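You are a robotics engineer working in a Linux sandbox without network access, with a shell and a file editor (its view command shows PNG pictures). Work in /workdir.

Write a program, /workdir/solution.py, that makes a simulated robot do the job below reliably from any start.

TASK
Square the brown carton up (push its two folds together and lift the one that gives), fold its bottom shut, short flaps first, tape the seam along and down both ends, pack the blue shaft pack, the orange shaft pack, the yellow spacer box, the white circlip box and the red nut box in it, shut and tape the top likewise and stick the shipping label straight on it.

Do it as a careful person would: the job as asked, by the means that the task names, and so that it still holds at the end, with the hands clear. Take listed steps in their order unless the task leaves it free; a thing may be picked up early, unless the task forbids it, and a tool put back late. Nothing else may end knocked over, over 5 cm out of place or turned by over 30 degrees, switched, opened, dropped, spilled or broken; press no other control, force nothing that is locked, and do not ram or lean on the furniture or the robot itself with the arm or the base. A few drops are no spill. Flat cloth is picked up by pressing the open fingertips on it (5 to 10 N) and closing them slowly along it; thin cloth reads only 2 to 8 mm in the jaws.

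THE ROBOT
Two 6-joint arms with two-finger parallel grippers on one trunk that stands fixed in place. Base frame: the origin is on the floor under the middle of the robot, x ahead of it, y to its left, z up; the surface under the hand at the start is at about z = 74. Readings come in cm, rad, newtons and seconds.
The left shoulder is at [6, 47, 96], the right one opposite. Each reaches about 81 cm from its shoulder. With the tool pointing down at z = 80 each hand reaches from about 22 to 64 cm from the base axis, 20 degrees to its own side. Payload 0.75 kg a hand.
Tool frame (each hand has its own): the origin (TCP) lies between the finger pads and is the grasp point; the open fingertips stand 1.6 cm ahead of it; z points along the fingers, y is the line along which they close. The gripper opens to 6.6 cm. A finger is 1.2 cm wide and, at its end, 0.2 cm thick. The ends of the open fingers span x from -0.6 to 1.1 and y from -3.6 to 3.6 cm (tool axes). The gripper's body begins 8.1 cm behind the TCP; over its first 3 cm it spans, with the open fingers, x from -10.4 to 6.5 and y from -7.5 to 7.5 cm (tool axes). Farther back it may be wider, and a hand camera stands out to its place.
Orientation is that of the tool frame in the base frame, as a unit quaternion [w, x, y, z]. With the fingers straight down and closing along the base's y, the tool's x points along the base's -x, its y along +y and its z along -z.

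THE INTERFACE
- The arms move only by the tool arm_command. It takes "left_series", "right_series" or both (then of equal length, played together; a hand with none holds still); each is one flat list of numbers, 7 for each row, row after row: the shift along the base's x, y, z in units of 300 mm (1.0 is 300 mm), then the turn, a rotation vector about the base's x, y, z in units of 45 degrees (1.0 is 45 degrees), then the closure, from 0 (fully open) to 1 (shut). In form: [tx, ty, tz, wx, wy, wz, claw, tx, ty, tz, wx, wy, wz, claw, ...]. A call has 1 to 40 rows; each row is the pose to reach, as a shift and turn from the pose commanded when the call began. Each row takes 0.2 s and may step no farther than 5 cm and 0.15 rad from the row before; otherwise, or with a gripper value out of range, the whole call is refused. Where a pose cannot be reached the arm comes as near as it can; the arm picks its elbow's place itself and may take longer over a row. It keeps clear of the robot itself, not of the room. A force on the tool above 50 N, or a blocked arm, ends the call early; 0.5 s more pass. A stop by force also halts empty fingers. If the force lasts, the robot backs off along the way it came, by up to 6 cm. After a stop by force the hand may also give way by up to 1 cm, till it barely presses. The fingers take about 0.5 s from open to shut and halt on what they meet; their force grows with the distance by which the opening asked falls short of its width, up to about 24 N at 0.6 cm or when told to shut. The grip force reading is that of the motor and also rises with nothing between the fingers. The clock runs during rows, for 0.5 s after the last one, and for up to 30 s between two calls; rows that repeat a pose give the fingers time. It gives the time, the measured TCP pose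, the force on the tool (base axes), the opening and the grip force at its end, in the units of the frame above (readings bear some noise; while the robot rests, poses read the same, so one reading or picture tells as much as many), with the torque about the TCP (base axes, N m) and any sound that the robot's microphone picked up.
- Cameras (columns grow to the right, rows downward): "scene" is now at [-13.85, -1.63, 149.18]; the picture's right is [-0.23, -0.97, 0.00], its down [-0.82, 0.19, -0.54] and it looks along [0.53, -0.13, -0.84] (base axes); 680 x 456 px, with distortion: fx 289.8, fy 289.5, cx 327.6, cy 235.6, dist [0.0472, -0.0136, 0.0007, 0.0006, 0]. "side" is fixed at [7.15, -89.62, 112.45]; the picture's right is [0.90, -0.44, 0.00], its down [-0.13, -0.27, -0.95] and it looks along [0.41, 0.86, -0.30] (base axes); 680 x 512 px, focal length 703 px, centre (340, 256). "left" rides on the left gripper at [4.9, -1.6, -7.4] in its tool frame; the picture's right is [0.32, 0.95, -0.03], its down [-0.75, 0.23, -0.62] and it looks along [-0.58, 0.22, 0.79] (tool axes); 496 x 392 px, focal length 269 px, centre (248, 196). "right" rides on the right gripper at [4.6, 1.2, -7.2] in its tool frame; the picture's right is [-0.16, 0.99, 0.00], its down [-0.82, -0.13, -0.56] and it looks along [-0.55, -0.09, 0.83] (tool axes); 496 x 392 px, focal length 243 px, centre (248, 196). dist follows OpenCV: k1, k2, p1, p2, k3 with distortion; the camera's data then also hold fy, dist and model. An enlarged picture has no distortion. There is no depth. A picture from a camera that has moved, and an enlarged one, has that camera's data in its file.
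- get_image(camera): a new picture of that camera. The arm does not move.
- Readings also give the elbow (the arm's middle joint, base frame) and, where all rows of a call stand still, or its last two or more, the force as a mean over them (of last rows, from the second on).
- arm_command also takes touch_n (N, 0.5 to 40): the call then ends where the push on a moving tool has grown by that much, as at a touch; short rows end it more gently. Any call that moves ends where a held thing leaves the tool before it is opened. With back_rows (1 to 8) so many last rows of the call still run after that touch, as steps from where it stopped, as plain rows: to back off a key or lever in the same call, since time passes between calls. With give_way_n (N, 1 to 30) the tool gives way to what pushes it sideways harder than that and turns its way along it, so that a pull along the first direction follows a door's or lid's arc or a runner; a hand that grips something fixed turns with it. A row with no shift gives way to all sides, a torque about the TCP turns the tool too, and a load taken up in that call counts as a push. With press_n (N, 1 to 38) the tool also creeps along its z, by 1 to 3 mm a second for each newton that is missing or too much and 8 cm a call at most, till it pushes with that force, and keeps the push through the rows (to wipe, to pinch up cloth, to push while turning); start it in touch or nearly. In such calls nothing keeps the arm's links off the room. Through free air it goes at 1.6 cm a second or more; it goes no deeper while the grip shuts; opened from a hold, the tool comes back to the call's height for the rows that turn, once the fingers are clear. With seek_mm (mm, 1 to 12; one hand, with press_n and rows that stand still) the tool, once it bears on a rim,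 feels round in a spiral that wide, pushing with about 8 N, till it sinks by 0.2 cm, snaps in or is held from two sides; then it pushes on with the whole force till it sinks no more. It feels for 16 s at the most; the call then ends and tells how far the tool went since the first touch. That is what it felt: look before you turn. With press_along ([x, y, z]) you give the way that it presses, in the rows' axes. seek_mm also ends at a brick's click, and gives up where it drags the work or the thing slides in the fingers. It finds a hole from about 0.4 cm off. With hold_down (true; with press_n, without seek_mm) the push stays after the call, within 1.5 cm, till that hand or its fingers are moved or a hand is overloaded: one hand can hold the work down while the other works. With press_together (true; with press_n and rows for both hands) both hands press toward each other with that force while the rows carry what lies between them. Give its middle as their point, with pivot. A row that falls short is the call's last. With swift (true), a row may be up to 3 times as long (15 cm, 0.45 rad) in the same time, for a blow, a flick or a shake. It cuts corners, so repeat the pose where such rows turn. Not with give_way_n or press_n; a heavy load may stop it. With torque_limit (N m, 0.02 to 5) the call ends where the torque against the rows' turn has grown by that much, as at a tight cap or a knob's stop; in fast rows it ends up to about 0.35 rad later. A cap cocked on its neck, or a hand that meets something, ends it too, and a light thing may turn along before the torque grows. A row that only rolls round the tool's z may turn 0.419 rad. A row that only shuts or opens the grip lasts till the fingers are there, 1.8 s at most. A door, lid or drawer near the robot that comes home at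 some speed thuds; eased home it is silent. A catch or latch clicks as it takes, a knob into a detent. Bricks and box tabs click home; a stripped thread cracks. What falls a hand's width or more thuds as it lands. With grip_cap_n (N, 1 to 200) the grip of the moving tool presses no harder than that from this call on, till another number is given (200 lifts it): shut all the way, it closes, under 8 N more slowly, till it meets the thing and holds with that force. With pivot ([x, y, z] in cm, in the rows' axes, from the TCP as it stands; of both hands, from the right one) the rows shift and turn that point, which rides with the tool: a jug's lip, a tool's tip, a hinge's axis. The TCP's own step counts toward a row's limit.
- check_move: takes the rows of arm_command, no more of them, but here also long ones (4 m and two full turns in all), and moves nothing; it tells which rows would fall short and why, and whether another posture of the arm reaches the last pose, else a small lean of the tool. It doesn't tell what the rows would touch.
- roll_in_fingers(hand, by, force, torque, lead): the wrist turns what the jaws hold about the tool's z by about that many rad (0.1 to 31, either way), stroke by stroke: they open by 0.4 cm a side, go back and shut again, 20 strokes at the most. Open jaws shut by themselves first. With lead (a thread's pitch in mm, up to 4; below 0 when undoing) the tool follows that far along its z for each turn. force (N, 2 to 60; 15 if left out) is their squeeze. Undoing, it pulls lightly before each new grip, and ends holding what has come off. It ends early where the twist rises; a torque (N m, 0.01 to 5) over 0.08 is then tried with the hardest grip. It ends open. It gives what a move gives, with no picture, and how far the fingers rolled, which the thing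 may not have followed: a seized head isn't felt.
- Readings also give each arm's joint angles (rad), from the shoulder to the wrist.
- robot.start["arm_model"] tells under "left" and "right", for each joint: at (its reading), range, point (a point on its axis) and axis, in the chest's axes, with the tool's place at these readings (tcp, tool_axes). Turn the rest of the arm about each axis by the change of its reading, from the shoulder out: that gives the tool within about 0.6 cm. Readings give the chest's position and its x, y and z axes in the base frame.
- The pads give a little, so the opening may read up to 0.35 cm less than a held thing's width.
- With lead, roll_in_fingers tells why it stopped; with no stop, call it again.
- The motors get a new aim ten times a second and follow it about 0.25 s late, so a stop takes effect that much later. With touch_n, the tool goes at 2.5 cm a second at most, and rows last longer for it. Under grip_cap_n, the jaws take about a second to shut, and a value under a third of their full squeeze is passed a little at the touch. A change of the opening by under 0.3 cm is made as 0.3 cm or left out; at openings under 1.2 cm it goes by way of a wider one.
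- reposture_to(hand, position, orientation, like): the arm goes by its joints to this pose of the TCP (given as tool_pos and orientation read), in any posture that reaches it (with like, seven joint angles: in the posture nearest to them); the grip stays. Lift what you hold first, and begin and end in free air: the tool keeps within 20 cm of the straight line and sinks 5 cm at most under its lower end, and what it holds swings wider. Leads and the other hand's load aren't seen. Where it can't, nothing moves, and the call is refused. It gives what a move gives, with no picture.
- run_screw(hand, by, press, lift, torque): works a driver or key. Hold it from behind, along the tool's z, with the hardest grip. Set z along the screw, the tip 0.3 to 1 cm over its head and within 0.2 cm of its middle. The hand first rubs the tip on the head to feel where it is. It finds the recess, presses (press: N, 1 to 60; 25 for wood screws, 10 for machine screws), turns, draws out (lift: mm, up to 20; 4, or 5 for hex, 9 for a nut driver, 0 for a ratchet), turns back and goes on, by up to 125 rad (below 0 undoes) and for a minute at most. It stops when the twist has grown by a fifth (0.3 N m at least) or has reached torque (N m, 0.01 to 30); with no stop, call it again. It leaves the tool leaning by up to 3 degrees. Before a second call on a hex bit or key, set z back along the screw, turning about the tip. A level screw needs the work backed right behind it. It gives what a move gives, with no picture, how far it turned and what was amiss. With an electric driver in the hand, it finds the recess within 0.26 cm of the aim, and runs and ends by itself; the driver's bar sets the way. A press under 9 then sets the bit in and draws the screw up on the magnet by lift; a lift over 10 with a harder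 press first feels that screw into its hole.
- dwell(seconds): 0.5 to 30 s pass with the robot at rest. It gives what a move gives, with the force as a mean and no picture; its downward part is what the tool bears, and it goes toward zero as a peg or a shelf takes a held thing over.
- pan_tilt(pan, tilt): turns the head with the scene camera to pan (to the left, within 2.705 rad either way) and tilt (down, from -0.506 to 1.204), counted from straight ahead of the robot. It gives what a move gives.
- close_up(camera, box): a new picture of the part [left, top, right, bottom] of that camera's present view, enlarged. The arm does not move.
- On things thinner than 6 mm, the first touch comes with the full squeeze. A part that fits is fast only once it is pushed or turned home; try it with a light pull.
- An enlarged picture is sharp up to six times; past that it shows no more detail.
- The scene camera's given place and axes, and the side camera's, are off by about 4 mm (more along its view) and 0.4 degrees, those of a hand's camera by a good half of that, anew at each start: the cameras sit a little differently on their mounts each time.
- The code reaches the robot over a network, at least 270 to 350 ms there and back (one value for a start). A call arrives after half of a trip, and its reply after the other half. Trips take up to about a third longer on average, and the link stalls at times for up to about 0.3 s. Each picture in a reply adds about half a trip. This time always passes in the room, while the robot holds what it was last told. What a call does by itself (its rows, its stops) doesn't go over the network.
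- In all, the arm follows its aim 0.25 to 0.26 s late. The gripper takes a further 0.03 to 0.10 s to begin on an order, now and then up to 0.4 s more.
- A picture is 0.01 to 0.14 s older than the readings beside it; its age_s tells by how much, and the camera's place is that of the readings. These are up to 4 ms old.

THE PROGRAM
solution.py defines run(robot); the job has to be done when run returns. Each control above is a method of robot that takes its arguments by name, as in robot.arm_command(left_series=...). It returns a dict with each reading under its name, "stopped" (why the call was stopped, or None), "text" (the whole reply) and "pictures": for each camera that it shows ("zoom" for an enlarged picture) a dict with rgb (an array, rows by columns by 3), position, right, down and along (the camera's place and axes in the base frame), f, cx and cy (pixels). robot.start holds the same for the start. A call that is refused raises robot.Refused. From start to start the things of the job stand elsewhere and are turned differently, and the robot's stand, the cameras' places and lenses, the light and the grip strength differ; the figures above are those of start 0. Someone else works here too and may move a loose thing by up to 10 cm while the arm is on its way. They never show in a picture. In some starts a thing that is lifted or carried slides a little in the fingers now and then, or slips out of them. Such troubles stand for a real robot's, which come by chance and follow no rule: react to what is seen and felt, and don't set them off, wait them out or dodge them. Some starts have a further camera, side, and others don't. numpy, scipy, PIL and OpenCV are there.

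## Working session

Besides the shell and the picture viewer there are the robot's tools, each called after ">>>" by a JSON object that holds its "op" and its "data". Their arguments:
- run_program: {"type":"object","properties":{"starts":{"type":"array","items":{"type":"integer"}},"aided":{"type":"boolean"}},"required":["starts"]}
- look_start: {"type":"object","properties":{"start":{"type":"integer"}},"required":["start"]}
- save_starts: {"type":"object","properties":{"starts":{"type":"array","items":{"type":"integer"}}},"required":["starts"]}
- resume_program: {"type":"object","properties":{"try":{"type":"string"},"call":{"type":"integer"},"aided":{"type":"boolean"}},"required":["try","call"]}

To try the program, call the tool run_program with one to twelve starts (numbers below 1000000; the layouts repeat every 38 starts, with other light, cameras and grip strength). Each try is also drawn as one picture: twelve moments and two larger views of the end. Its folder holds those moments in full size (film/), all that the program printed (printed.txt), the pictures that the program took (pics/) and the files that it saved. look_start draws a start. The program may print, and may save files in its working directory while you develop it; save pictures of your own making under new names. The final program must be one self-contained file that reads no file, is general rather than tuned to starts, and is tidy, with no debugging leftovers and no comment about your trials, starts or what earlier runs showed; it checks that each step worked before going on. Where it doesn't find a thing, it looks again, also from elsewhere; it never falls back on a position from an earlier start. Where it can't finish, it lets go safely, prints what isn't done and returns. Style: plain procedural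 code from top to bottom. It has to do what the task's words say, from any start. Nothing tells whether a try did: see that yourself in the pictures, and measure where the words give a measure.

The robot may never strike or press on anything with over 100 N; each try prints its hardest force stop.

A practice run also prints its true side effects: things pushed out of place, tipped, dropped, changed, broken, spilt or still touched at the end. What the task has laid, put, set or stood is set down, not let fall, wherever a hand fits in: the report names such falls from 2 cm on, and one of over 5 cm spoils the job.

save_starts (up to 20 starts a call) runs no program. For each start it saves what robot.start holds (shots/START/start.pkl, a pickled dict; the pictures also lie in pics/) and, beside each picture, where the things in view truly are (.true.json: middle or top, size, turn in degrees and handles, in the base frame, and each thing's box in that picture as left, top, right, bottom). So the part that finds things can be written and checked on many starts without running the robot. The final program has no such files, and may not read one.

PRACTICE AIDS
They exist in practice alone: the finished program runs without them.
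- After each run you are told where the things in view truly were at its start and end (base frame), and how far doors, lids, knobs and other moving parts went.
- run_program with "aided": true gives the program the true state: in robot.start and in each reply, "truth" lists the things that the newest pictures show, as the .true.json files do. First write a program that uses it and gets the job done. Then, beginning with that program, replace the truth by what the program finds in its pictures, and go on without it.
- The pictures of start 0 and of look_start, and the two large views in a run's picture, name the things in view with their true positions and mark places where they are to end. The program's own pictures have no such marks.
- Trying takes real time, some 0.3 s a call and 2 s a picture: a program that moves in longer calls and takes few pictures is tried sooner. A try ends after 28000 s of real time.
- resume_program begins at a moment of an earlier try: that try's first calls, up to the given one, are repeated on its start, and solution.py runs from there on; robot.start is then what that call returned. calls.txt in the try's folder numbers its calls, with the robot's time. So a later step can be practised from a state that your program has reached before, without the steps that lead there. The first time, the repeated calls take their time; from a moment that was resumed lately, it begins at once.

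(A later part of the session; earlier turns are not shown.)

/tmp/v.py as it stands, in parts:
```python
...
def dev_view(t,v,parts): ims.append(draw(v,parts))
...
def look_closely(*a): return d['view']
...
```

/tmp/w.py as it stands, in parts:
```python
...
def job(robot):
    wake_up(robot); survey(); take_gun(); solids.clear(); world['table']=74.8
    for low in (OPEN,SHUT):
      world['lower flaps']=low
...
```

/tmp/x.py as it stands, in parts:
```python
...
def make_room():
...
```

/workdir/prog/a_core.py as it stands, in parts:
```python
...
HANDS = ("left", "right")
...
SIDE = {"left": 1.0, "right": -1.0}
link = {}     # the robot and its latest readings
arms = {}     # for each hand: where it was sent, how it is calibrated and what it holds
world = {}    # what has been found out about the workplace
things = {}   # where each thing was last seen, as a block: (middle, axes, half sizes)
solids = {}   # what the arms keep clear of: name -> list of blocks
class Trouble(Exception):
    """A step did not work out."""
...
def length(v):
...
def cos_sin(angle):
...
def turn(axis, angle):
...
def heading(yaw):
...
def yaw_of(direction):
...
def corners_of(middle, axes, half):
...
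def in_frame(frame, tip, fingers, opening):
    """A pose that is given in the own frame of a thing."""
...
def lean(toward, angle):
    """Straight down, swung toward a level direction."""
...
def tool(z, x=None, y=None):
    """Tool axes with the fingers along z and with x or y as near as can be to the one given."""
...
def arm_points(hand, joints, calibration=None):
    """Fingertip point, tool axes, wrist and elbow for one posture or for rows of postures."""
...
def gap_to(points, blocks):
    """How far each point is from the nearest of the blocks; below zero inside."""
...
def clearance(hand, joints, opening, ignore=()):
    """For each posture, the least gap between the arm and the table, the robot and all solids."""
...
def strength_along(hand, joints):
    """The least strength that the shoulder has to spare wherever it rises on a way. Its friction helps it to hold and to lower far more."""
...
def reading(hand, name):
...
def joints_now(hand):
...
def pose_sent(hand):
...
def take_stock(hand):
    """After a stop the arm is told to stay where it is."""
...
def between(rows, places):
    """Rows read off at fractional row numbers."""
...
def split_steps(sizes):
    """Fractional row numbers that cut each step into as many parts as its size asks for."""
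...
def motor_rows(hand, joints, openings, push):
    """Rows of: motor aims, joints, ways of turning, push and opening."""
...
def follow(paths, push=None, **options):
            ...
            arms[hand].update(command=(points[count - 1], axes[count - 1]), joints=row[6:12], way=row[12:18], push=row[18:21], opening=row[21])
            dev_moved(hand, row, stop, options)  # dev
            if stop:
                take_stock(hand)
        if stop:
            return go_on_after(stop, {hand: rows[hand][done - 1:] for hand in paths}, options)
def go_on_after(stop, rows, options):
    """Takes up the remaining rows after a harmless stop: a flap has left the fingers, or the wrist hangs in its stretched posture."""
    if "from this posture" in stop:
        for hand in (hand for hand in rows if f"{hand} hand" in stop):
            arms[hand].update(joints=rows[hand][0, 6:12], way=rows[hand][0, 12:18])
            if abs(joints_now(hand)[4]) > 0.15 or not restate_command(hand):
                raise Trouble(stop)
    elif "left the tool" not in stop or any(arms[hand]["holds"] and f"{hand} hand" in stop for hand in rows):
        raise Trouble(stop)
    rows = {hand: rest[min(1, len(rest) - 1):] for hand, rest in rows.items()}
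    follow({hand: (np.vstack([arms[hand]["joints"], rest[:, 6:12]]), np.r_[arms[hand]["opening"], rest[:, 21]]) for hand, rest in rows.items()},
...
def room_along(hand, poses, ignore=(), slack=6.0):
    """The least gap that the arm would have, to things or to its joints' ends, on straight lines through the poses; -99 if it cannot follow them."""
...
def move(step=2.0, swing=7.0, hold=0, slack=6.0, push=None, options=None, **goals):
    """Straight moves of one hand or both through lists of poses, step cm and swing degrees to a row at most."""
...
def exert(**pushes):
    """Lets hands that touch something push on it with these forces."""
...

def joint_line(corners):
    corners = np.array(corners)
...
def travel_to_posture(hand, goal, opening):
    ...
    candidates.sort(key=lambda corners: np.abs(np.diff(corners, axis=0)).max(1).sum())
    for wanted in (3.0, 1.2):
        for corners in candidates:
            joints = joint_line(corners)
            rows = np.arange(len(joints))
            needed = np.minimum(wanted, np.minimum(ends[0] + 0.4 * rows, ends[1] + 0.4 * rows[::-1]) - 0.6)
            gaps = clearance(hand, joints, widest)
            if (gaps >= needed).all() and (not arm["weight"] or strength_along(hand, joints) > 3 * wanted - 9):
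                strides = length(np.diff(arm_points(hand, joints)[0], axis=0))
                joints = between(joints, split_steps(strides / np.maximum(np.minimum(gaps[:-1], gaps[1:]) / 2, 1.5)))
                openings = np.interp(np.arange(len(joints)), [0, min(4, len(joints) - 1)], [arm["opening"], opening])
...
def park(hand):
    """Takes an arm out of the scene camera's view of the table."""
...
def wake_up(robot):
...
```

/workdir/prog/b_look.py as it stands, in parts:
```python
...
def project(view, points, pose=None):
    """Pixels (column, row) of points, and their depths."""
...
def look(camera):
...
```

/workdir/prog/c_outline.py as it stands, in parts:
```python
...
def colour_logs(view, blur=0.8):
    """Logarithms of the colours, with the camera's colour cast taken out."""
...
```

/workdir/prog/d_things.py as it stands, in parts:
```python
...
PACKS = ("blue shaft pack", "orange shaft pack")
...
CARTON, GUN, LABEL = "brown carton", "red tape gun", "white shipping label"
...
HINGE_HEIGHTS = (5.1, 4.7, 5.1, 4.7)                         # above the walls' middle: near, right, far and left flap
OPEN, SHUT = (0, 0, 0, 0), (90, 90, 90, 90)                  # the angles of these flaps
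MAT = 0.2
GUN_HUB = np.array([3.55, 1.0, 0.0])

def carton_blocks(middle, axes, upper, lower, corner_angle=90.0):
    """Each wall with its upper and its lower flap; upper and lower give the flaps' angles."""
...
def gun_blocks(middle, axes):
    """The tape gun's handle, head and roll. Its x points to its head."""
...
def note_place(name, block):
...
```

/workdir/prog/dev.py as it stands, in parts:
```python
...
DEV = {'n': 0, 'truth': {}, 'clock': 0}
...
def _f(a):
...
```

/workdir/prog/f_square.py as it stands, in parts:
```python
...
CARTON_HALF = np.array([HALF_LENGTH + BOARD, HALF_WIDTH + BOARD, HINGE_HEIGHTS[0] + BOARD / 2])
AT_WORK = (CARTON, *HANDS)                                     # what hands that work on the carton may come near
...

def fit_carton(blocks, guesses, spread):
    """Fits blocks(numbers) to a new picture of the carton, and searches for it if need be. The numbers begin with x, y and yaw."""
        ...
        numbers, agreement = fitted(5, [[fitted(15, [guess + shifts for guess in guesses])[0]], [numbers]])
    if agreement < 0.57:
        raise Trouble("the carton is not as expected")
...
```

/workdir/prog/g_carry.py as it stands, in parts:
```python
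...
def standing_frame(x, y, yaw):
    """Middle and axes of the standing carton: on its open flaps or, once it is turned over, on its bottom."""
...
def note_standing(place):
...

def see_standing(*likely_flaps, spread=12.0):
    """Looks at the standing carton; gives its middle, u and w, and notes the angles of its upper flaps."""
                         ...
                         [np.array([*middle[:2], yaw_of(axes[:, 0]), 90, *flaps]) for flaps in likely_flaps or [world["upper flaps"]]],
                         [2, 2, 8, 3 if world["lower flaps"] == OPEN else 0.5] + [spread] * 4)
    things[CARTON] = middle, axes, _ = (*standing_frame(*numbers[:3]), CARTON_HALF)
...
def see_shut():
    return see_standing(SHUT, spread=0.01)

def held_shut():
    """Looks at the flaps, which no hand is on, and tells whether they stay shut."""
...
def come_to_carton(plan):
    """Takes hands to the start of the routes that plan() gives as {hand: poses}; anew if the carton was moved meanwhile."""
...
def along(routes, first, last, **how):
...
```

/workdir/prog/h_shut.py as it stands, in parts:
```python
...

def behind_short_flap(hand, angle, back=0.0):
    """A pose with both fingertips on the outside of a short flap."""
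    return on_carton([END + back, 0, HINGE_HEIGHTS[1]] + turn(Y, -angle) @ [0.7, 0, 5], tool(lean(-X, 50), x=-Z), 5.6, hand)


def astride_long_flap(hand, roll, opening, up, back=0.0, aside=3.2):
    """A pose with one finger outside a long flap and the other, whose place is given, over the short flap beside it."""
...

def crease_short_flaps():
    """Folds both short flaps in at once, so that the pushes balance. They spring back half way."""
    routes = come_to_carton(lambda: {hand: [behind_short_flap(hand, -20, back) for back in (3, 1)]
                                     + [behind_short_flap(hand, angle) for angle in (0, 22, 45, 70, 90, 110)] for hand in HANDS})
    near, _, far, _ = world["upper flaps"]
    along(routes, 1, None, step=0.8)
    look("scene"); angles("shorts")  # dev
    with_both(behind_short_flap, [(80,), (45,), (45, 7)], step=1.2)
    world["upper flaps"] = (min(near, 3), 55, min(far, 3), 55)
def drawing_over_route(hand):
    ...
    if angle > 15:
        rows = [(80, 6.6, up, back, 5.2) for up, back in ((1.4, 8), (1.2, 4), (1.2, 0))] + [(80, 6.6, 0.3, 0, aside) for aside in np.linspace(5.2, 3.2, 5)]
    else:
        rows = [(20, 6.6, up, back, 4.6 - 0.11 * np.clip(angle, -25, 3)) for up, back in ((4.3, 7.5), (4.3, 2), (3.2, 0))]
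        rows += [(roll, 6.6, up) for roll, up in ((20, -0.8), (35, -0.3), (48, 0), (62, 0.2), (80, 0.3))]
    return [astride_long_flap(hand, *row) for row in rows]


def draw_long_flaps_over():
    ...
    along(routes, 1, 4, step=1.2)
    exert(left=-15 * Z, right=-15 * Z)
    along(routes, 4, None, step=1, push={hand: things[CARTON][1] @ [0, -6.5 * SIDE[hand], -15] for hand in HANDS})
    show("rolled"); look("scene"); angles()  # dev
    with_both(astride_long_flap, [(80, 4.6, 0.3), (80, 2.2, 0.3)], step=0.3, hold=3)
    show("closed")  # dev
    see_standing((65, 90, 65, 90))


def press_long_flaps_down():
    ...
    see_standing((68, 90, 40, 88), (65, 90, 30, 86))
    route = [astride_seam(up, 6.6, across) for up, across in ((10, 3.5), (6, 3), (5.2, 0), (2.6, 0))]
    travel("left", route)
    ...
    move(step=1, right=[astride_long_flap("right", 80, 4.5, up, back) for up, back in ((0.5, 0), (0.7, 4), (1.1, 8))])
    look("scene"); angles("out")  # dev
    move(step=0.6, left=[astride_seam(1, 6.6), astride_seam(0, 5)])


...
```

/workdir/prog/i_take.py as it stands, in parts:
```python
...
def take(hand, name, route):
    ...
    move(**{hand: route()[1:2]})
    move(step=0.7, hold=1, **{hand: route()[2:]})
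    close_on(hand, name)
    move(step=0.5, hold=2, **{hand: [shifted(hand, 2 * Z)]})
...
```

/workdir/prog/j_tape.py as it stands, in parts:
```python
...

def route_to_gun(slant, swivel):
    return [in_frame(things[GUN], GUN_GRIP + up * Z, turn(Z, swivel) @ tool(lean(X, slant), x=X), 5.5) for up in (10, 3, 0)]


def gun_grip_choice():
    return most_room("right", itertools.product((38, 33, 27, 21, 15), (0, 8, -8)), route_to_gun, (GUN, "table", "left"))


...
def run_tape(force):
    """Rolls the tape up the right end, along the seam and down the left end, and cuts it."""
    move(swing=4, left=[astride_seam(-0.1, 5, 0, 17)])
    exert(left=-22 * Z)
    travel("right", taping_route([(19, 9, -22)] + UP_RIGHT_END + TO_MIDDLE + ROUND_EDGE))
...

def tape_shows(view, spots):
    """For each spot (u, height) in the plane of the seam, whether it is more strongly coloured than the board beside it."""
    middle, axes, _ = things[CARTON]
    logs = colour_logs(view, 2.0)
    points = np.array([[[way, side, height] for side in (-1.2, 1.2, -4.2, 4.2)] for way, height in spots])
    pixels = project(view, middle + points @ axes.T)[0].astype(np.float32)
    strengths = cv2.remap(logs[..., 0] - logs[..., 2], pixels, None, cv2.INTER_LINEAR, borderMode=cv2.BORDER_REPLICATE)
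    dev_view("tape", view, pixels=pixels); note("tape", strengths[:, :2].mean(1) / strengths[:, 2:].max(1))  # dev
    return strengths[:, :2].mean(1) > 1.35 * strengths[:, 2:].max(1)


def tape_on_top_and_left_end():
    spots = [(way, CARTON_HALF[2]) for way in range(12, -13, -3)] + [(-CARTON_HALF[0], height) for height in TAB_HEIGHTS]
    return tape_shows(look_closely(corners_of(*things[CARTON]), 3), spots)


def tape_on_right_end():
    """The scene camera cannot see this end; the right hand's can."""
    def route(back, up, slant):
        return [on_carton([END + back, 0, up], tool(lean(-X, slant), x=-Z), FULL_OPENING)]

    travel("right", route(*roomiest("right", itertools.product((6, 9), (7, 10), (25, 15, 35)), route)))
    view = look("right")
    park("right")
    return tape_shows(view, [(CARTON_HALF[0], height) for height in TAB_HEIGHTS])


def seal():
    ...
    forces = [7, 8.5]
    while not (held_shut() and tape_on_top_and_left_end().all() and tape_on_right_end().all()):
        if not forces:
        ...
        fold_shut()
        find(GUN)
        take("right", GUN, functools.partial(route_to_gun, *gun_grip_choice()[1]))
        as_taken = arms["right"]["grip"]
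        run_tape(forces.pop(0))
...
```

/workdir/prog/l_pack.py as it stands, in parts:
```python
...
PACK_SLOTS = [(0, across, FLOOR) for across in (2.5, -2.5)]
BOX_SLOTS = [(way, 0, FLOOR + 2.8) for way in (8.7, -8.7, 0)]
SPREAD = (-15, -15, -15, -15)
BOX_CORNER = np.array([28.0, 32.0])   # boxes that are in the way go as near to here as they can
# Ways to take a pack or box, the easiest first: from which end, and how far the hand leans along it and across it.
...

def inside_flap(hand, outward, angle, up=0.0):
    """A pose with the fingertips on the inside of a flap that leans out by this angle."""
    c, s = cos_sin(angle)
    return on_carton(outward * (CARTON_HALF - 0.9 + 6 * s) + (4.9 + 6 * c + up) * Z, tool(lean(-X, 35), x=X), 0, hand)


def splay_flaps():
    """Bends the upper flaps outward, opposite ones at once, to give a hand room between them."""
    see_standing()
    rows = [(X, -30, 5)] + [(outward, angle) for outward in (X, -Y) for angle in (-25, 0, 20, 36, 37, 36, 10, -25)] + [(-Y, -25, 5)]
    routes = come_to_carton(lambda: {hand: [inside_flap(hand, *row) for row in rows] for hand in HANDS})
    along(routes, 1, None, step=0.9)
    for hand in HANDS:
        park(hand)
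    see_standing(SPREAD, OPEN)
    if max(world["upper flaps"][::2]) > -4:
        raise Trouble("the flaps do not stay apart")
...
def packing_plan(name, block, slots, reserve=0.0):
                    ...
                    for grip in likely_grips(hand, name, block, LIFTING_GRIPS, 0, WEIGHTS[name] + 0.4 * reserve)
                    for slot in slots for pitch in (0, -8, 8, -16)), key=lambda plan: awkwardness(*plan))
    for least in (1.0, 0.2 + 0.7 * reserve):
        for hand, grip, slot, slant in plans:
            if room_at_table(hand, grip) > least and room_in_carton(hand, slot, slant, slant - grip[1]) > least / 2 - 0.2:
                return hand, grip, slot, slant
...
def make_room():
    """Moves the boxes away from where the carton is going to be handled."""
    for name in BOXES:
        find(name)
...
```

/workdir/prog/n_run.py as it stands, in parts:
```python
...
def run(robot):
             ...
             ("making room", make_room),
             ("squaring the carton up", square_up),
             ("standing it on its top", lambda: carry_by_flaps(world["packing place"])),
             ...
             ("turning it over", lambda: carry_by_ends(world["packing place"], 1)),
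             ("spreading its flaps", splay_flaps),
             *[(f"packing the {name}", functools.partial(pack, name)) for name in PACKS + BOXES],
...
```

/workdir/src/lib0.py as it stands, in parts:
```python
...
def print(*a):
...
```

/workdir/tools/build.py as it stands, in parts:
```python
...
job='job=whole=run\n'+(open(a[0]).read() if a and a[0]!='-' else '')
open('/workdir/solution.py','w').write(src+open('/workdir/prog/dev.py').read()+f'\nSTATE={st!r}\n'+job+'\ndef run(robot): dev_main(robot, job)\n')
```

```bash
cd /workdir; cp -r prog prog_095; python3 - <<'E'
exec(open('/workdir/tools/ed.py').read())
sub('a','''        count = min([count] + [int(row) for row in re.findall(r"in row (\\d+)", stop)])
''','''        nearest = sum(np.abs(rows[hand][done:done + count, 6:12] - joints_now(hand)).sum(1) for hand in paths).argmin()
        count = min([count] + [max(int(row), nearest + 1) for row in re.findall(r"in row (\\d+)", stop)])
''','''            dev_moved(hand, row, stop, options)  # dev
            if stop:
                take_stock(hand)
''','''            dev_moved(hand, row, stop, options)  # dev
''','''    if "from this posture" in stop:
        for hand in (hand for hand in rows if f"{hand} hand" in stop):
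''','''    named, count = [hand for hand in HANDS if f"{hand} hand" in stop], len(next(iter(rows.values())))
    rows = {**{hand: motor_rows(hand, np.tile(arms[hand]["joints"], (count, 1)), [arms[hand]["opening"]] * count, None) for hand in named}, **rows}
    for hand in rows:
        take_stock(hand)
    if "from this posture" in stop:
        for hand in named:
''','''any(arms[hand]["holds"] and f"{hand} hand" in stop for hand in rows):
        raise Trouble(stop)
''','''any(arms[hand]["holds"] for hand in named):
        raise Trouble(stop)
    for hand in rows:
        arms[hand]["push"] = rows[hand][0, 18:21]
''')
redef('a','joint_line','''def joint_line(corners, step):
    corners = np.array(corners)
    return between(corners, split_steps(np.abs(np.diff(corners, axis=0) * [1.5, 1.5, 1.2, 1, 1, 1]).max(1) / step))
''')
sub('a','''    for wanted in (3.0, 1.2):
        for corners in candidates:
            joints = joint_line(corners)
            rows = np.arange(len(joints))
            needed = np.minimum(wanted, np.minimum(ends[0] + 0.4 * rows, ends[1] + 0.4 * rows[::-1]) - 0.6)
            gaps = clearance(hand, joints, widest)
            if (gaps >= needed).all() and (not arm["weight"] or strength_along(hand, joints) > 3 * wanted - 9):
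                strides = length(np.diff(arm_points(hand, joints)[0], axis=0))
''','''
    def keeps_clear(joints):
        gone = np.r_[0, np.cumsum(np.abs(np.diff(joints, axis=0)).max(1))]
        near_ends = np.minimum(ends[0] + 4 * gone, ends[1] + 4 * (gone[-1] - gone))
        return (clearance(hand, joints, widest) >= np.minimum(wanted, near_ends - dip)).all()

    for wanted, dip, strength in ((2.4, 0.2, 0), (1.2, 0.2, -3), (0.6, 0.9, -5.4)):
        for corners in candidates:
            joints = joint_line(corners, 0.12)
            if keeps_clear(joints) and keeps_clear(joint_line(corners, 0.025)) and (not arm["weight"] or strength_along(hand, joints) > strength):
                gaps, strides = clearance(hand, joints, widest), length(np.diff(arm_points(hand, joints)[0], axis=0))
''')
sub('f','def fit_carton(blocks, guesses, spread):','def fit_carton(blocks, guesses, spread, least=0.57):','if agreement < 0.57:','if agreement < least:')
sub('g','def see_standing(*likely_flaps, spread=12.0):','def see_standing(*likely_flaps, spread=12.0, least=0.57):','+ [spread] * 4)','+ [spread] * 4, least)','see_standing(SHUT, spread=0.01)','see_standing(SHUT, spread=0.01, least=0.67)')
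redef('g','held_shut','')
sub('j','''def tape_on_top_and_left_end():
    spots = [(way, CARTON_HALF[2]) for way in range(12, -13, -3)] + [(-CARTON_HALF[0], height) for height in TAB_HEIGHTS]
    return tape_shows(look_closely(corners_of(*things[CARTON]), 3), spots)
''','''def tape_on_top_and_left_end():
    """Looks at the flaps, which no hand is on. Without tape they are not shut: half open, they can have the same outline."""
    see_standing(world["upper flaps"], SHUT, (46, 90, 46, 90), HALF_OPEN, (0, 55, 0, 55), (33, 85, 0, 85), (0, 85, 33, 85))
    if world["upper flaps"][2] < 72:
        return False
    spots = [(-CARTON_HALF[0], height) for height in TAB_HEIGHTS] + [(way, CARTON_HALF[2]) for way in range(-12, 13, 3)]
    taped = tape_shows(look_closely(corners_of(*things[CARTON]), 3), spots)
    if taped[2:].sum() < 2:
        see_standing(HALF_OPEN, spread=2)
    return taped.all()
''','''    return tape_shows(view, [(CARTON_HALF[0], height) for height in TAB_HEIGHTS])
''','''    return tape_shows(view, [(CARTON_HALF[0], height) for height in TAB_HEIGHTS]).all()
''','(held_shut() and tape_on_top_and_left_end().all() and tape_on_right_end().all())','(tape_on_top_and_left_end() and tape_on_right_end())',
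'''    move(swing=4, left=[astride_seam(-0.1, 5, 0, 17)])
''','''    def on_pads(slant):
        return [astride_seam(-0.1, 5, 0, slant)]

    move(swing=4, left=on_pads(*most_room("left", [(17,), (19,), (22,), (26,)], on_pads, AT_WORK, 0.1)[1]))
''')
redef('j','tape_shows','''def tape_shows(view, spots):
    """For each spot (u, height) in the plane of the seam, whether it is more strongly coloured than the board on both sides, or glints."""
    middle, axes, _ = things[CARTON]
    points = np.array([[[way, side, height] for side in (-1.2, 1.2, -4.2, 4.2)] for way, height in spots])
    pixels = project(view, middle + points @ axes.T)[0].astype(np.float32)
    red, _, blue = cv2.remap(colour_logs(view, 2.0), pixels, None, cv2.INTER_LINEAR, borderMode=cv2.BORDER_REPLICATE).T
    contrast = (red - blue)[:2].mean(0) / (red - blue)[2:].max(0) + 3 * (red[:2].mean(0) - red[2:].max(0))
    dev_view("tape", view, pixels=pixels); note("tape", contrast)  # dev
    return (contrast > 1.35) & (np.abs(red[2] - red[3]) < 0.3)
''')
sub('d','''OPEN, SHUT = (0, 0, 0, 0), (90, 90, 90, 90)                  # the angles of these flaps
''','''OPEN, SHUT = (0, 0, 0, 0), (90, 90, 90, 90)                  # the angles of these flaps
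SPREAD, HALF_OPEN = (-15, -15, -15, -15), (34, 86, 34, 86)
''')
sub('l','SPREAD = (-15, -15, -15, -15)\n','','for way in (8.7, -8.7, 0)]','for way in (8.8, -8.2, 0.3)]','for pitch in (0, -8, 8, -16)','for pitch in (0, 4, -8, 8, -16)',
'''    for least in (1.0, 0.2 + 0.7 * reserve):
''','''    for least, least_inside in ((1.0, 0.3), (0.2 + 0.7 * reserve, 0.35 * reserve - 0.1), (0.2 + 0.7 * reserve, 1.45 * reserve - 1.2)):
''','> least / 2 - 0.2:','> least_inside:')
redef('l','inside_flap','')
redef('l','splay_flaps','''def splay_flaps():
    """Bends the upper flaps outward to give a hand room between them."""
    see_standing()
    bend_flaps_outward(X, -Y)
    for hand in HANDS:
        park(hand)
    see_standing(SPREAD, OPEN)
    if max(world["upper flaps"][::2]) > -4:
        raise Trouble("the flaps do not stay apart")
''')
sub('h','''def astride_long_flap(''','''def inside_flap(hand, outward, angle, up=0.0):
    """A pose with the fingertips on the inside of a flap that leans out by this angle."""
    c, s = cos_sin(angle)
    return on_carton(outward * (CARTON_HALF - 0.9 + 6 * s) + (4.9 + 6 * c + up) * Z, tool(lean(-X, 35), x=X), 0, hand)


def astride_long_flap(''','back=0.0, aside=3.2):','back=0.0, aside=3.2):','''def crease_short_flaps():
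    """Folds both short flaps in at once, so that the pushes balance. They spring back half way."""
''','''def bend_flaps_outward(*ways):
    """Bends the short flaps (X) or the long ones (-Y) outward: opposite ones at once, so that the pushes balance."""
    rows = [(ways[0], -30, 5)] + [(way, angle) for way in ways for angle in (-25, 0, 20, 36, 37, 36, 10, -25)] + [(ways[-1], -25, 5)]
    along(come_to_carton(lambda: {hand: [inside_flap(hand, *row) for row in rows] for hand in HANDS}), 1, None, step=0.9)


def crease_short_flaps():
    """Folds both short flaps in at once. They spring back half way. A long flap that leans inward would block them."""
    if max(world["upper flaps"][::2]) > 3.5:
        bend_flaps_outward(-Y)
        see_standing(np.where([1, 0, 1, 0], -10, world["upper flaps"]))
''','''        rows = [(80, 6.6, up, back, 5.2) for up, back in ((1.4, 8), (1.2, 4), (1.2, 0))] + [(80, 6.6, 0.3, 0, aside) for aside in np.linspace(5.2, 3.2, 5)]
    else:
        rows = [(20, 6.6, up, back, 4.6 - 0.11 * np.clip(angle, -25, 3)) for up, back in ((4.3, 7.5), (4.3, 2), (3.2, 0))]
        rows += [(roll, 6.6, up) for roll, up in ((20, -0.8), (35, -0.3), (48, 0), (62, 0.2), (80, 0.3))]
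    return [astride_long_flap(hand, *row) for row in rows]
''','''        rows = [(48, 6.6, up, back) for up, back in ((1.4, 8), (1.2, 4), (1.2, 0))]
    else:
        rows = [(20, 6.6, up, back, 4.6 - 0.11 * np.clip(angle, -25, 3)) for up, back in ((4.3, 7.5), (4.3, 2), (3.2, 0))]
        rows += [(20, 6.6, -0.8), (35, 6.6, -0.3)]
    return [astride_long_flap(hand, *row) for row in rows + [(48, 6.6, 0), (62, 6.6, 0.2), (80, 6.6, 0.3)]]
''','''    exert(left=-15 * Z, right=-15 * Z)
    along(routes, 4, None, step=1, push={hand: things[CARTON][1] @ [0, -6.5 * SIDE[hand], -15] for hand in HANDS})
    show("rolled"); look("scene"); angles()  # dev
    with_both(astride_long_flap, [(80, 4.6, 0.3), (80, 2.2, 0.3)], step=0.3, hold=3)
    show("closed")  # dev
    see_standing((65, 90, 65, 90))
''','''    exert(left=-26 * Z, right=-26 * Z)
    along(routes, 4, None, step=1, push={hand: things[CARTON][1] @ [0, -5 * SIDE[hand], -26] for hand in HANDS})
    show("rolled"); look("scene"); angles()  # dev
    for _ in range(3):
        with_both(astride_long_flap, [(80, opening, 0.3) for opening in (6.6, 4.6, 2.2)], step=0.3, hold=3, push=dict.fromkeys(HANDS, -26 * Z))
        show("closed")  # dev
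        see_standing((65, 90, 65, 90), (52, 90, 52, 90))
        if world["upper flaps"][2] > 58 and max(reading(hand, "width") for hand in HANDS) < 2.9:
            return
    raise Trouble("the long flaps do not come over the short ones")
''','''((10, 3.5), (6, 3), (5.2, 0), (2.6, 0))]''','''((10, 3.5), (6, 3), (5.2, 0), (1.4, -0.2))]''',
'''    look("scene"); angles("out")  # dev
    move(step=0.6, left=[astride_seam(1, 6.6), astride_seam(0, 5)])
''','''    see_standing((66, 90, 66, 90))
    move(step=0.5, left=[astride_seam(0.5, 6.6), astride_seam(0, 5)])
''')
E
grep -n "held_shut" -r prog tools/*.py; cat tools/dry3.py | head -80
```

```text
# dry3.py exp.py starts... : ideal robot, vision replaced by expectation
import sys; A=sys.argv[1:]
exec(open('/workdir/tools/env.py').read())
sys.path.insert(0,'/workdir/tools'); from lay import truth
V=os.environ.get('V')
def note(*a):
    if V and re.search(V,str(a[0])): print('  ',*map(_f,a))
def show(*a): pass
def angles(*a): pass
def ckpt(n=''): DEV['stage']=n
class Rb:
    Refused=KeyError
    def rd(s): return dict(link['readings'],text='',stopped=None,clock=Rb.t,pictures=dict(Rb.start['pictures'],zoom=Rb.start['pictures']['scene']))
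    def arm_command(s,**kw):
        for h in HANDS:
            if h+'_series' in kw:
                r=np.array(kw[h+'_series']).reshape(-1,7); r=np.vstack([np.zeros(7),r]); R=matrix_of(r[:,3:6]*np.pi/4)
                assert len(r)<=41 and length(np.diff(r[:,:3],axis=0)).max()*30<=5 and angle_between(R[1:],R[:-1]).max()<=0.15,'step'
        Rb.t+=0.2*len(r)+0.7
        return s.rd()
    def __getattr__(s,n): return lambda **kw:s.rd()
def dev_moved(h,row,stop,o): link['readings'][h+'_joint angles']=list(np.insert(row[6:12],2,0))
def survey():
    T=truth(Rb.s); world['table']=T['yellow spacer box']['foot_top_z'][0] if 'yellow spacer box' in T else 74; world['table felt']=True
    solids["back of the table"] = [([102, 0, 90], np.eye(3), [25, 100, 25])]; look('scene')
    for n in HALF_SIZES:
        t=T.get(n.replace('white ship','ship'))
        if not t: continue
        c=np.array(t['centre'])+(8*heading(t['yaw']) if n==CARTON else 0); yaw=t['yaw']+90*(n==LABEL)
        if n!=GUN and heading(yaw)@(X if n==LABEL else -Y)<0: yaw+=180
        note_place(n,as_block(n,[*c[:2],yaw,t['size'][0]/7.44 if n in BOXES else 1,0]))
    note_place(GUN,as_block(GUN,[*json.load(open('/workdir/tools/guns.json'))[str(Rb.s)],1,0])); m=json.load(open('/workdir/tools/mats.json'))[str(Rb.s)]; note_table(np.array([*m[:2],world['table']]),turn(Z,m[2]))
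    try: feel_table()
    except Trouble as e:
        if 'not felt' not in str(e): raise
        move(left=[shifted('left',10*Z)]); park('left')
def find(n): return things[n]
def fit_carton(blocks,guesses,spread):
    if len(guesses)==7 and guesses[0][3]>95: guesses=guesses[1:]
    solids[CARTON]=blocks(guesses[0]); return guesses[0]
if os.path.exists('/workdir/tools/fakes.py'): exec(open('/workdir/tools/fakes.py').read())
exec(open(A[0]).read())
for s in (range(38) if A[1]=='all' else map(int,A[1:])):
    Rb.s=s; Rb.t=0; Rb.start=pickle.load(open(f'/workdir/shots/{s}/start.pkl','rb')); DEV['n']=0; DEV.pop('left',0); t0=time.time()
    try: job(Rb()); print(s,'ok',round(Rb.t),DEV['n'],round(time.time()-t0,1))
    except Trouble as e: snap(); print(s,'TROUBLE',e,[f'{f.name}:{f.lineno}' for f in traceback.extract_tb(e.__traceback__)][1:])
```

```bash
cd /workdir; sed -i 's/def fit_carton(blocks,guesses,spread):/def fit_carton(blocks,guesses,spread,least=0):/' tools/dry3.py; cat > /tmp/w2.py <<'E'
exec(open('/workdir/tools/w.py').read())
def job(robot):
    wake_up(robot); survey(); make_room()
    for low in (OPEN,SHUT):
      for fl in (HALF_OPEN,(0,0,6,0),(33,85,0,85),(0,85,33,85)):
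        for d in ([0,0,0],[1,1,5],[-1,-1,5],[1,-1,-5]):
            world['lower flaps']=low; world['upper flaps']=fl; note_standing(world['taping place']+d)
            try: fold_shut()
            except Trouble as e: print(low,fl,d,e,[f'{f.name}:{f.lineno}' for f in traceback.extract_tb(e.__traceback__)][1:])
            free_hands()
E
grep -n "upper flaps\"\]\[::2\]) <= 15" prog/h_shut.py; python3 tools/dry3.py /tmp/w2.py 15 1 2>&1 | cut -c1-220 | tail -20
```

```text
104:        if max(world["upper flaps"][::2]) <= 15:
(0, 0, 0, 0) (0, 85, 33, 85) [1, 1, 5] the long flaps do not come over the short ones ['fold_shut:106', 'draw_long_flaps_over:81']
(0, 0, 0, 0) (0, 85, 33, 85) [-1, -1, 5] the long flaps do not come over the short ones ['fold_shut:106', 'draw_long_flaps_over:81']
(0, 0, 0, 0) (0, 85, 33, 85) [1, -1, -5] the long flaps do not come over the short ones ['fold_shut:106', 'draw_long_flaps_over:81']
(90, 90, 90, 90) (34, 86, 34, 86) [0, 0, 0] the long flaps do not come over the short ones ['fold_shut:106', 'draw_long_flaps_over:81']
(90, 90, 90, 90) (34, 86, 34, 86) [1, 1, 5] the long flaps do not come over the short ones ['fold_shut:106', 'draw_long_flaps_over:81']
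(90, 90, 90, 90) (34, 86, 34, 86) [-1, -1, 5] the long flaps do not come over the short ones ['fold_shut:106', 'draw_long_flaps_over:81']
(90, 90, 90, 90) (34, 86, 34, 86) [1, -1, -5] the long flaps do not come over the short ones ['fold_shut:106', 'draw_long_flaps_over:81']
(90, 90, 90, 90) (0, 0, 6, 0) [0, 0, 0] the left arm does not reach ['fold_shut:105', 'crease_short_flaps:46', 'bend_flaps_outward:40', 'come_to_carton:33', 'travel:551']
(90, 90, 90, 90) (0, 0, 6, 0) [1, 1, 5] the left arm does not reach ['fold_shut:105', 'crease_short_flaps:46', 'bend_flaps_outward:40', 'come_to_carton:33', 'travel:551']
(90, 90, 90, 90) (0, 0, 6, 0) [-1, -1, 5] the left arm does not reach ['fold_shut:105', 'crease_short_flaps:46', 'bend_flaps_outward:40', 'come_to_carton:33', 'travel:551']
(90, 90, 90, 90) (0, 0, 6, 0) [1, -1, -5] the left arm does not reach ['fold_shut:105', 'crease_short_flaps:46', 'bend_flaps_outward:40', 'come_to_carton:33', 'travel:551']
(90, 90, 90, 90) (33, 85, 0, 85) [0, 0, 0] the long flaps do not come over the short ones ['fold_shut:106', 'draw_long_flaps_over:81']
(90, 90, 90, 90) (33, 85, 0, 85) [1, 1, 5] the long flaps do not come over the short ones ['fold_shut:106', 'draw_long_flaps_over:81']
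(90, 90, 90, 90) (33, 85, 0, 85) [-1, -1, 5] the long flaps do not come over the short ones ['fold_shut:106', 'draw_long_flaps_over:81']
(90, 90, 90, 90) (33, 85, 0, 85) [1, -1, -5] the long flaps do not come over the short ones ['fold_shut:106', 'draw_long_flaps_over:81']
(90, 90, 90, 90) (0, 85, 33, 85) [0, 0, 0] the long flaps do not come over the short ones ['fold_shut:106', 'draw_long_flaps_over:81']
(90, 90, 90, 90) (0, 85, 33, 85) [1, 1, 5] the long flaps do not come over the short ones ['fold_shut:106', 'draw_long_flaps_over:81']
(90, 90, 90, 90) (0, 85, 33, 85) [-1, -1, 5] the long flaps do not come over the short ones ['fold_shut:106', 'draw_long_flaps_over:81']
(90, 90, 90, 90) (0, 85, 33, 85) [1, -1, -5] the long flaps do not come over the short ones ['fold_shut:106', 'draw_long_flaps_over:81']
1 ok 1771 676 9.2
```

```bash
cd /workdir; python3 - <<'E'
exec(open('/workdir/tools/ed.py').read())
sub('tools/dry3.py',"link['readings'][h+'_joint angles']=list(np.insert(row[6:12],2,0))","link['readings'][h+'_joint angles']=list(np.insert(row[6:12],2,0)); link['readings'][h+'_width']=max(row[21],0.25)")
sub('h','def inside_flap(hand, outward, angle, up=0.0):','def inside_flap(hand, slant, outward, angle, up=0.0):','tool(lean(-X, 35), x=X), 0, hand)','tool(lean(-X, slant), x=X), 0, hand)','def bend_flaps_outward(*ways):','def bend_flaps_outward(ways, slant):','[inside_flap(hand, *row) for','[inside_flap(hand, slant, *row) for','bend_flaps_outward(-Y)','bend_flaps_outward([-Y], 50)')
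sub('l','bend_flaps_outward(X, -Y)','bend_flaps_outward([X, -Y], 35)')
E
cat >> /tmp/w2.py <<'E'
_a=along
def along(routes,first,last,**how):
    if first==1 and last in (None,4) and len(routes)==2 and os.environ.get('WW'): print([worst(h,routes[h][:3],()) for h in routes], [round(float(room_along(h,routes[h],(CARTON,*HANDS))),1) for h in routes])
    _a(routes,first,last,**how)
E
python3 tools/dry3.py /tmp/w2.py 15 1 2>&1 | cut -c1-220 | tail -20; WW=1 python3 tools/dry3.py /tmp/w2.py 15 | awk 'NR==1||NR==5||NR==6||NR==7'; NP=1 T=80 tools/dryall.sh tools/w.py; grep -v ' ok ' /tmp/all.txt | cut -c1-200
```

```text
(0, 0, 0, 0) (0, 0, 6, 0) [1, 1, 5] the right arm does not reach ['fold_shut:105', 'crease_short_flaps:48', 'come_to_carton:33', 'travel:551']
(0, 0, 0, 0) (0, 0, 6, 0) [-1, -1, 5] the left arm does not reach ['fold_shut:105', 'crease_short_flaps:46', 'bend_flaps_outward:40', 'come_to_carton:33', 'travel:551']
(0, 0, 0, 0) (0, 0, 6, 0) [1, -1, -5] the left arm does not reach ['fold_shut:105', 'crease_short_flaps:46', 'bend_flaps_outward:40', 'come_to_carton:33', 'travel:551']
15 ok 2480 917 14.8
(0, 0, 0, 0) (0, 0, 6, 0) [1, -1, -5] the left arm does not reach ['fold_shut:105', 'crease_short_flaps:46', 'bend_flaps_outward:40', 'come_to_carton:33', 'travel:551']
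1 ok 2583 961 15.2
[('0.3 at 4/6', 'brown carton', 4, 0.3), ('0.3 at 4/6', 'brown carton', 4, 0.3)] [1.1, 2.6]
[('-0.7 at 3/5', 'brown carton', 5, -0.7), ('-1.1 at 3/5', 'brown carton', 1, -1.1)] [-0.1, 5.9]
[('0.4 at 2/4', 'brown carton', 0, 0.4), ('0.4 at 2/4', 'brown carton', 0, 0.4)] [7.7, 2.2]
[('-0.2 at 3/5', 'brown carton', 4, -0.2), ('-0.2 at 3/5', 'brown carton', 4, -0.2)] [8.6, 2.4]
[33] 33 TROUBLE the right arm finds no free way ['seal:155', 'park:557', 'travel_to_posture:542'];
```

```bash
cd /workdir; cat > /tmp/w3.py <<'E'
exec(open('/workdir/tools/w.py').read())
_p=put_down
def put_down(h,f):
    _p(h,f)
    if h=='right':
        print(pose_sent(h)[0], things[CARTON][0], things[GUN][0], gun_grip_choice(), worst(h,[pose_sent(h)],()))
        print([ (g,worst(h,route_to_gun(*g),(GUN,'table'))) for g in ((38,0),(15,0),(15,8),(15,-8),(0,0))])
        snap()
E
NP=1 V='no way' python3 tools/dry3.py /tmp/w3.py 33 28 2>&1 | cut -c1-420 | tail; python3 -c "
import numpy as np,cv2
cv2.imwrite('/workdir/v/a.png',np.hstack([np.load(f'/tmp/snap_{s}.npy') for s in (33,28)])[...,::-1])"
```

```text
[ 41.14 -35.44  82.3 ] [ 37.5 -17.   87.1] [ 44.77 -36.2   76.7 ] (np.float64(-1.9233515830673102), (38, 8)) ('-1.5 at 0/2', 'brown carton', 9, -1.5)
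[((38, 0), ('-1.9 at 0/6', 'brown carton', 7, -1.9)), ((15, 0), ('-2.5 at 4/6', 'brown carton', 20, -2.5)), ((15, 8), ('-2.0 at 1/6', 'brown carton', 7, -2.0)), ((15, -8), ('-3.0 at 3/6', 'brown carton', 20, -3.0)), ((0, 0), ('-2.0 at 4/6', 'brown carton', 19, -2.0))]
no way right [ 0.68  0.28  2.23 -1.02  0.78 -0.97] [-0.25 -0.5   1.75  0.    1.3   0.  ] [-1.49 21.99]
33 TROUBLE the right arm finds no free way ['run:57', 'dev_trouble:9', 'run:53', 'seal:155', 'park:557', 'travel_to_posture:542']
[ 41.86 -39.31  82.6 ] [ 37.5 -17.   87.4] [ 45.43 -40.31  77.  ] (np.float64(-0.7661315168788363), (33, 0)) ('-0.9 at 0/2', 'brown carton', 7, -0.9)
[((38, 0), ('-1.3 at 2/6', 'brown carton', 7, -1.3)), ((15, 0), ('-0.8 at 4/6', 'brown carton', 8, -0.8)), ((15, 8), ('-1.5 at 4/6', 'brown carton', 8, -1.5)), ((15, -8), ('-1.0 at 3/6', 'brown carton', 19, -1.0)), ((0, 0), ('0.3 at 4/6', 'brown carton', 18, 0.3))]
[ 41.19 -38.69  82.54] [ 37.5 -17.   79.6] [ 45.43 -40.31  77.  ] (np.float64(-0.08724163349571157), (15, 0)) ('2.8 at 0/2', 'brown carton', 6, 2.8)
[((38, 0), ('-1.3 at 4/6', 'brown carton', 7, -1.3)), ((15, 0), ('-0.1 at 4/6', 'brown carton', 8, -0.1)), ((15, 8), ('-0.4 at 4/6', 'brown carton', 8, -0.4)), ((15, -8), ('-0.7 at 4/6', 'brown carton', 18, -0.7)), ((0, 0), ('2.1 at 4/6', 'brown carton', 18, 2.1))]
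28 ok 796 272 6.5
```

View /workdir/v/a.png

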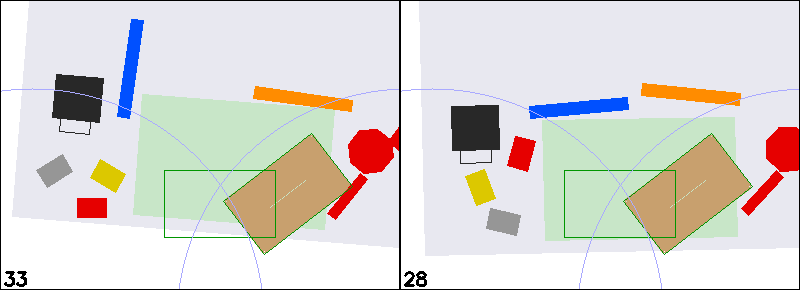

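```bash
cd /workdir; python3 - <<'E'
exec(open('/workdir/tools/ed.py').read())
sub('h','def behind_short_flap(hand, angle, back=0.0):','def behind_short_flap(hand, slant, angle, back=0.0):','tool(lean(-X, 50), x=-Z), 5.6, hand)','tool(lean(-X, slant), x=-Z), 5.6, hand)',
'''def behind_short_flap(''','''def slanted_routes(pose, slants, rows):
    """{hand: poses} through pose(hand, slant, *row), at the first of the slants with which that arm has room."""
    def route(hand, slant):
        return [pose(hand, slant, *row) for row in rows]

    return {hand: route(*most_room(hand, [(hand, slant) for slant in slants], route, AT_WORK, 0.3)[1]) for hand in HANDS}


def behind_short_flap(''','def bend_flaps_outward(ways, slant):','def bend_flaps_outward(*ways):','lambda: {hand: [inside_flap(hand, slant, *row) for row in rows] for hand in HANDS})','lambda: slanted_routes(inside_flap, (35, 43, 50, 58, 65), rows))','bend_flaps_outward([-Y], 50)','bend_flaps_outward(-Y)',
'''    routes = come_to_carton(lambda: {hand: [behind_short_flap(hand, -20, back) for back in (3, 1)]
                                     + [behind_short_flap(hand, angle) for angle in (0, 22, 45, 70, 90, 110)] for hand in HANDS})
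''','''    rows = [(-20, 3), (-20, 1)] + [(angle,) for angle in (0, 22, 45, 70, 90, 110, 80, 45)] + [(45, 7)]
    routes = come_to_carton(lambda: slanted_routes(behind_short_flap, (50, 44, 56, 38), rows))
''','''    along(routes, 1, None, step=0.8)
    look(''','''    along(routes, 1, -3, step=0.8)
    look(''','with_both(behind_short_flap, [(80,), (45,), (45, 7)], step=1.2)','along(routes, -3, None, step=1.2)')
sub('l','bend_flaps_outward([X, -Y], 35)','bend_flaps_outward(X, -Y)','''    """Moves the boxes away from where the carton is going to be handled."""
''','''    """Moves the boxes away from where the carton is going to be handled."""
''')
sub('i','''    move(step=0.7, hold=1, **{hand: route()[2:]})
''','''    dev_near(hand, name)  # dev
    move(step=0.7, hold=1, **{hand: route()[2:]})
''')
sub('j','''def route_to_gun(slant, swivel):
    return [in_frame(things[GUN], GUN_GRIP + up * Z, turn(Z, swivel) @ tool(lean(X, slant), x=X), 5.5) for up in (10, 3, 0)]


def gun_grip_choice():
    return most_room("right", itertools.product((38, 33, 27, 21, 15), (0, 8, -8)), route_to_gun, (GUN, "table", "left"))
''','''def route_to_gun(slant, swivel, frame=None):
    return [in_frame(frame or things[GUN], GUN_GRIP + up * Z, turn(Z, swivel) @ tool(lean(X, slant), x=X), 5.5) for up in (10, 3, 0)]


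def take_gun():
    """Takes the gun without disturbing the left hand, even if that needs more than one try."""
    for _ in range(3):
        find(GUN)
        _, grip = most_room("right", itertools.product((38, 33, 27, 21, 15), (0, 8, -8)), route_to_gun, (GUN, "table", "left"), 0.8)
        note("roomiest", "gun", _, grip)  # dev
        try:
            return take("right", GUN, functools.partial(route_to_gun, *grip))
        except Trouble as trouble:
            note("RETRY", str(trouble))  # dev
            print(f"Trouble in taking the gun: {trouble}.")
            free_hand("right")
    raise Trouble("the gun cannot be taken")


def roomy_gun_place():
    """Where the gun, swung about its head as little as will do, can be taken beside the carton at the taping place."""
    (middle, axes, half), places = things[GUN], []
    for swing in (0, 4, 7, 10, 13, 16):
        block = middle + axes @ (13 * X - 13 * heading(swing)), axes @ turn(Z, swing), half
        places += [(38, 0, block)]
    present, solids[CARTON] = solids[CARTON], carton_blocks(*standing_frame(*world["taping place"]), SHUT, OPEN)
    _, place = most_room("right", places, route_to_gun, (GUN, "table", "left"), 1.2)
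    note("roomiest", "gun place", _, length(place[2][0] - middle))  # dev
    solids[CARTON] = present
    return place[2]


def make_room_for_taping():
    if length(find(GUN)[0] - roomy_gun_place()[0]) > 1:
        take_gun()
        put_down("right", roomy_gun_place())
        park("right")
''','''        find(GUN)
        take("right", GUN, functools.partial(route_to_gun, *gun_grip_choice()[1]))
''','''        take_gun()
''','''    (middle, axes, half), places = things[GUN], []
    for swing in (0, 4, 7, 10, 13, 16):
        block = middle + axes @ (13 * X - 13 * heading(swing)), axes @ turn(Z, swing), half
        places += [(38, 0, block)]
''','''    middle, axes, half = things[GUN]
    places = [(38, 0, (middle + 13 * axes @ (X - heading(swing)), axes @ turn(Z, swing), half)) for swing in (0, 4, 7, 10, 13, 16)]
''')
sub('n','''             ("squaring the carton up"''','''             ("making room for taping", make_room_for_taping),
             ("squaring the carton up"''')
open('prog/dev.py','a').write('''def dev_near(hand, name):
    old = things[name]; note('NEAR', name, confirmed(name, look(hand)), (things[name][0] - old[0]) @ old[1]); note_place(name, old)
''')
open('tools/fakes.py','a').write('def dev_near(*a): pass\n')
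E
python3 tools/dry3.py /tmp/w2.py 15 1 2>&1 | cut -c1-220 | tail -20; cat > /tmp/w4.py <<'E'
exec(open('/workdir/tools/w.py').read())
def note(*a):
    if a[1:2]==('gun place',): DEV['g']=_f(a[2:])
def job(robot):
    wake_up(robot); survey(); b=roomy_gun_place()
    W=(*standing_frame(*world['taping place']),CARTON_HALF+[0,0,20])
    g=min(gap_to(outline_of(x),[W]).min() for x in gun_blocks(*b[:2])); p=min(gap_to(outline_of(things[n]),[W]).min() for n in PACKS)
    print(DEV['g'],'%.1f %.1f'%(g,p),round(yaw_of(things[GUN][1][:,0])),end=' @')
E
python3 tools/dry3.py /tmp/w4.py all | sed -E 's/ ok.*//' | paste - - - -
```

```text
(0, 0, 0, 0) (0, 0, 6, 0) [1, 1, 5] the right arm does not reach ['fold_shut:113', 'crease_short_flaps:57', 'come_to_carton:33', 'travel:551']
15 ok 2675 971 16.8
1 ok 2678 988 16.9
(4.79 0.00) 10.6 0.6 52 @0	(7.26 0.00) 9.9 13.6 -20 @1	(7.20 0.00) 10.8 7.8 42 @2	(6.29 0.00) 13.1 13.1 55 @3
(7.62 0.00) 29.5 11.5 6 @4	(3.18 0.00) 6.6 15.4 -7 @5	(-3.07 0.00) 8.1 4.0 -15 @6	(2.15 0.00) 8.2 7.3 -24 @7
(6.25 0.00) 25.7 7.7 -7 @8	(2.07 2.27) 7.3 11.0 -29 @9	(2.28 0.00) 19.6 4.9 -58 @10	(-3.25 3.62) 14.0 5.0 7 @11
(0.90 0.00) 13.4 5.1 -57 @12	(1.83 0.00) 18.6 8.0 -5 @13	(3.20 0.91) 6.3 11.2 -44 @14	(7.37 0.00) 15.3 14.1 26 @15
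(5.24 0.00) 8.2 1.1 62 @16	(2.44 1.59) 17.8 9.8 -13 @17	(1.81 0.91) 6.3 14.2 -46 @18	(4.23 0.00) 23.0 8.4 34 @19
(1.62 0.91) 10.2 9.9 3 @20	(5.71 0.00) 13.6 15.8 9 @21	(4.60 0.00) 14.2 10.9 72 @22	(1.56 0.91) 8.1 -0.6 28 @23
(1.46 3.62) 26.9 1.6 4 @24	(7.41 0.00) 12.2 16.4 -13 @25	(5.33 0.00) 15.5 13.7 61 @26	(5.34 0.00) 17.2 4.0 67 @27
(1.53 3.62) 7.5 7.6 -43 @28	(0.42 0.00) 21.4 7.3 -17 @29	(2.46 2.94) 6.3 12.9 -42 @30	(-0.42 0.00) 19.8 8.2 -57 @31
(0.66 3.62) 5.4 9.1 -26 @32	(-0.14 3.62) 3.9 6.7 -39 @33	(2.17 1.59) 4.4 9.4 -39 @34	(0.21 0.00) 17.8 2.5 -33 @35
(6.55 0.00) 16.4 9.3 -46 @36	(6.03 0.00) 21.0 7.2 57 @37		
```

```bash
cd /workdir; cat > /tmp/w5.py <<'E'
exec(open('/workdir/tools/w.py').read())
def job(robot):
    wake_up(robot); survey(); snap(); print(world['taping place'], [(g,worst('right',route_to_gun(*g),(GUN,'table',CARTON))[:2]) for g in ((38,0),(33,0),(27,0),(21,0))],end=' ')
E
python3 tools/dry3.py /tmp/w5.py 0 16 23 24 35 6 11 31 29 | sed -E 's/ ok.*//; s/ at [0-9]\/[0-9]//g' | cut -c1-250; python3 -c "
import numpy as np,cv2
L=[np.load(f'/tmp/snap_{s}.npy') for s in (0,16,23,24,35,6,11,31)]
cv2.imwrite('/workdir/v/a.png',np.vstack([np.hstack(L[:4]),np.hstack(L[4:])])[...,::-1])"
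```

```text
[ 37.5 -17.  -52.5] [((38, 0), ('4.8', 'plat')), ((33, 0), ('5.1', 'plat')), ((27, 0), ('5.5', 'plat')), ((21, 0), ('6.1', 'plat'))] 0
[ 37.5 -17.  -52.5] [((38, 0), ('5.2', 'plat')), ((33, 0), ('5.5', 'plat')), ((27, 0), ('6.0', 'plat')), ((21, 0), ('6.5', 'plat'))] 16
[ 37.5 -17.  -52.5] [((38, 0), ('0.3', 'plat')), ((33, 0), ('0.8', 'plat')), ((27, 0), ('1.4', 'plat')), ((21, 0), ('2.2', 'plat'))] 23
[ 37.5 -17.  -52.5] [((38, 0), ('-0.9', 'plat')), ((33, 0), ('-0.4', 'plat')), ((27, 0), ('0.3', 'plat')), ((21, 0), ('1.2', 'plat'))] 24
[ 37.5 -17.  -52.5] [((38, 0), ('0.2', 'plat')), ((33, 0), ('0.6', 'plat')), ((27, 0), ('1.2', 'plat')), ((21, 0), ('2.0', 'plat'))] 35
[ 37.5 -17.  -52.5] [((38, 0), ('-3.1', 'plat')), ((33, 0), ('-2.6', 'plat')), ((27, 0), ('-1.9', 'plat')), ((21, 0), ('-1.0', 'plat'))] 6
[ 37.5 -17.  -52.5] [((38, 0), ('-4.2', 'plat')), ((33, 0), ('-4.2', 'plat')), ((27, 0), ('-4.2', 'plat')), ((21, 0), ('-3.3', 'plat'))] 11
[ 37.5 -17.  -52.5] [((38, 0), ('-0.4', 'plat')), ((33, 0), ('-0.2', 'plat')), ((27, 0), ('0.2', 'plat')), ((21, 0), ('0.7', 'plat'))] 31
[ 37.5 -17.  -52.5] [((38, 0), ('0.4', 'plat')), ((33, 0), ('0.9', 'plat')), ((27, 0), ('1.5', 'plat')), ((21, 0), ('2.4', 'plat'))] 29
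```

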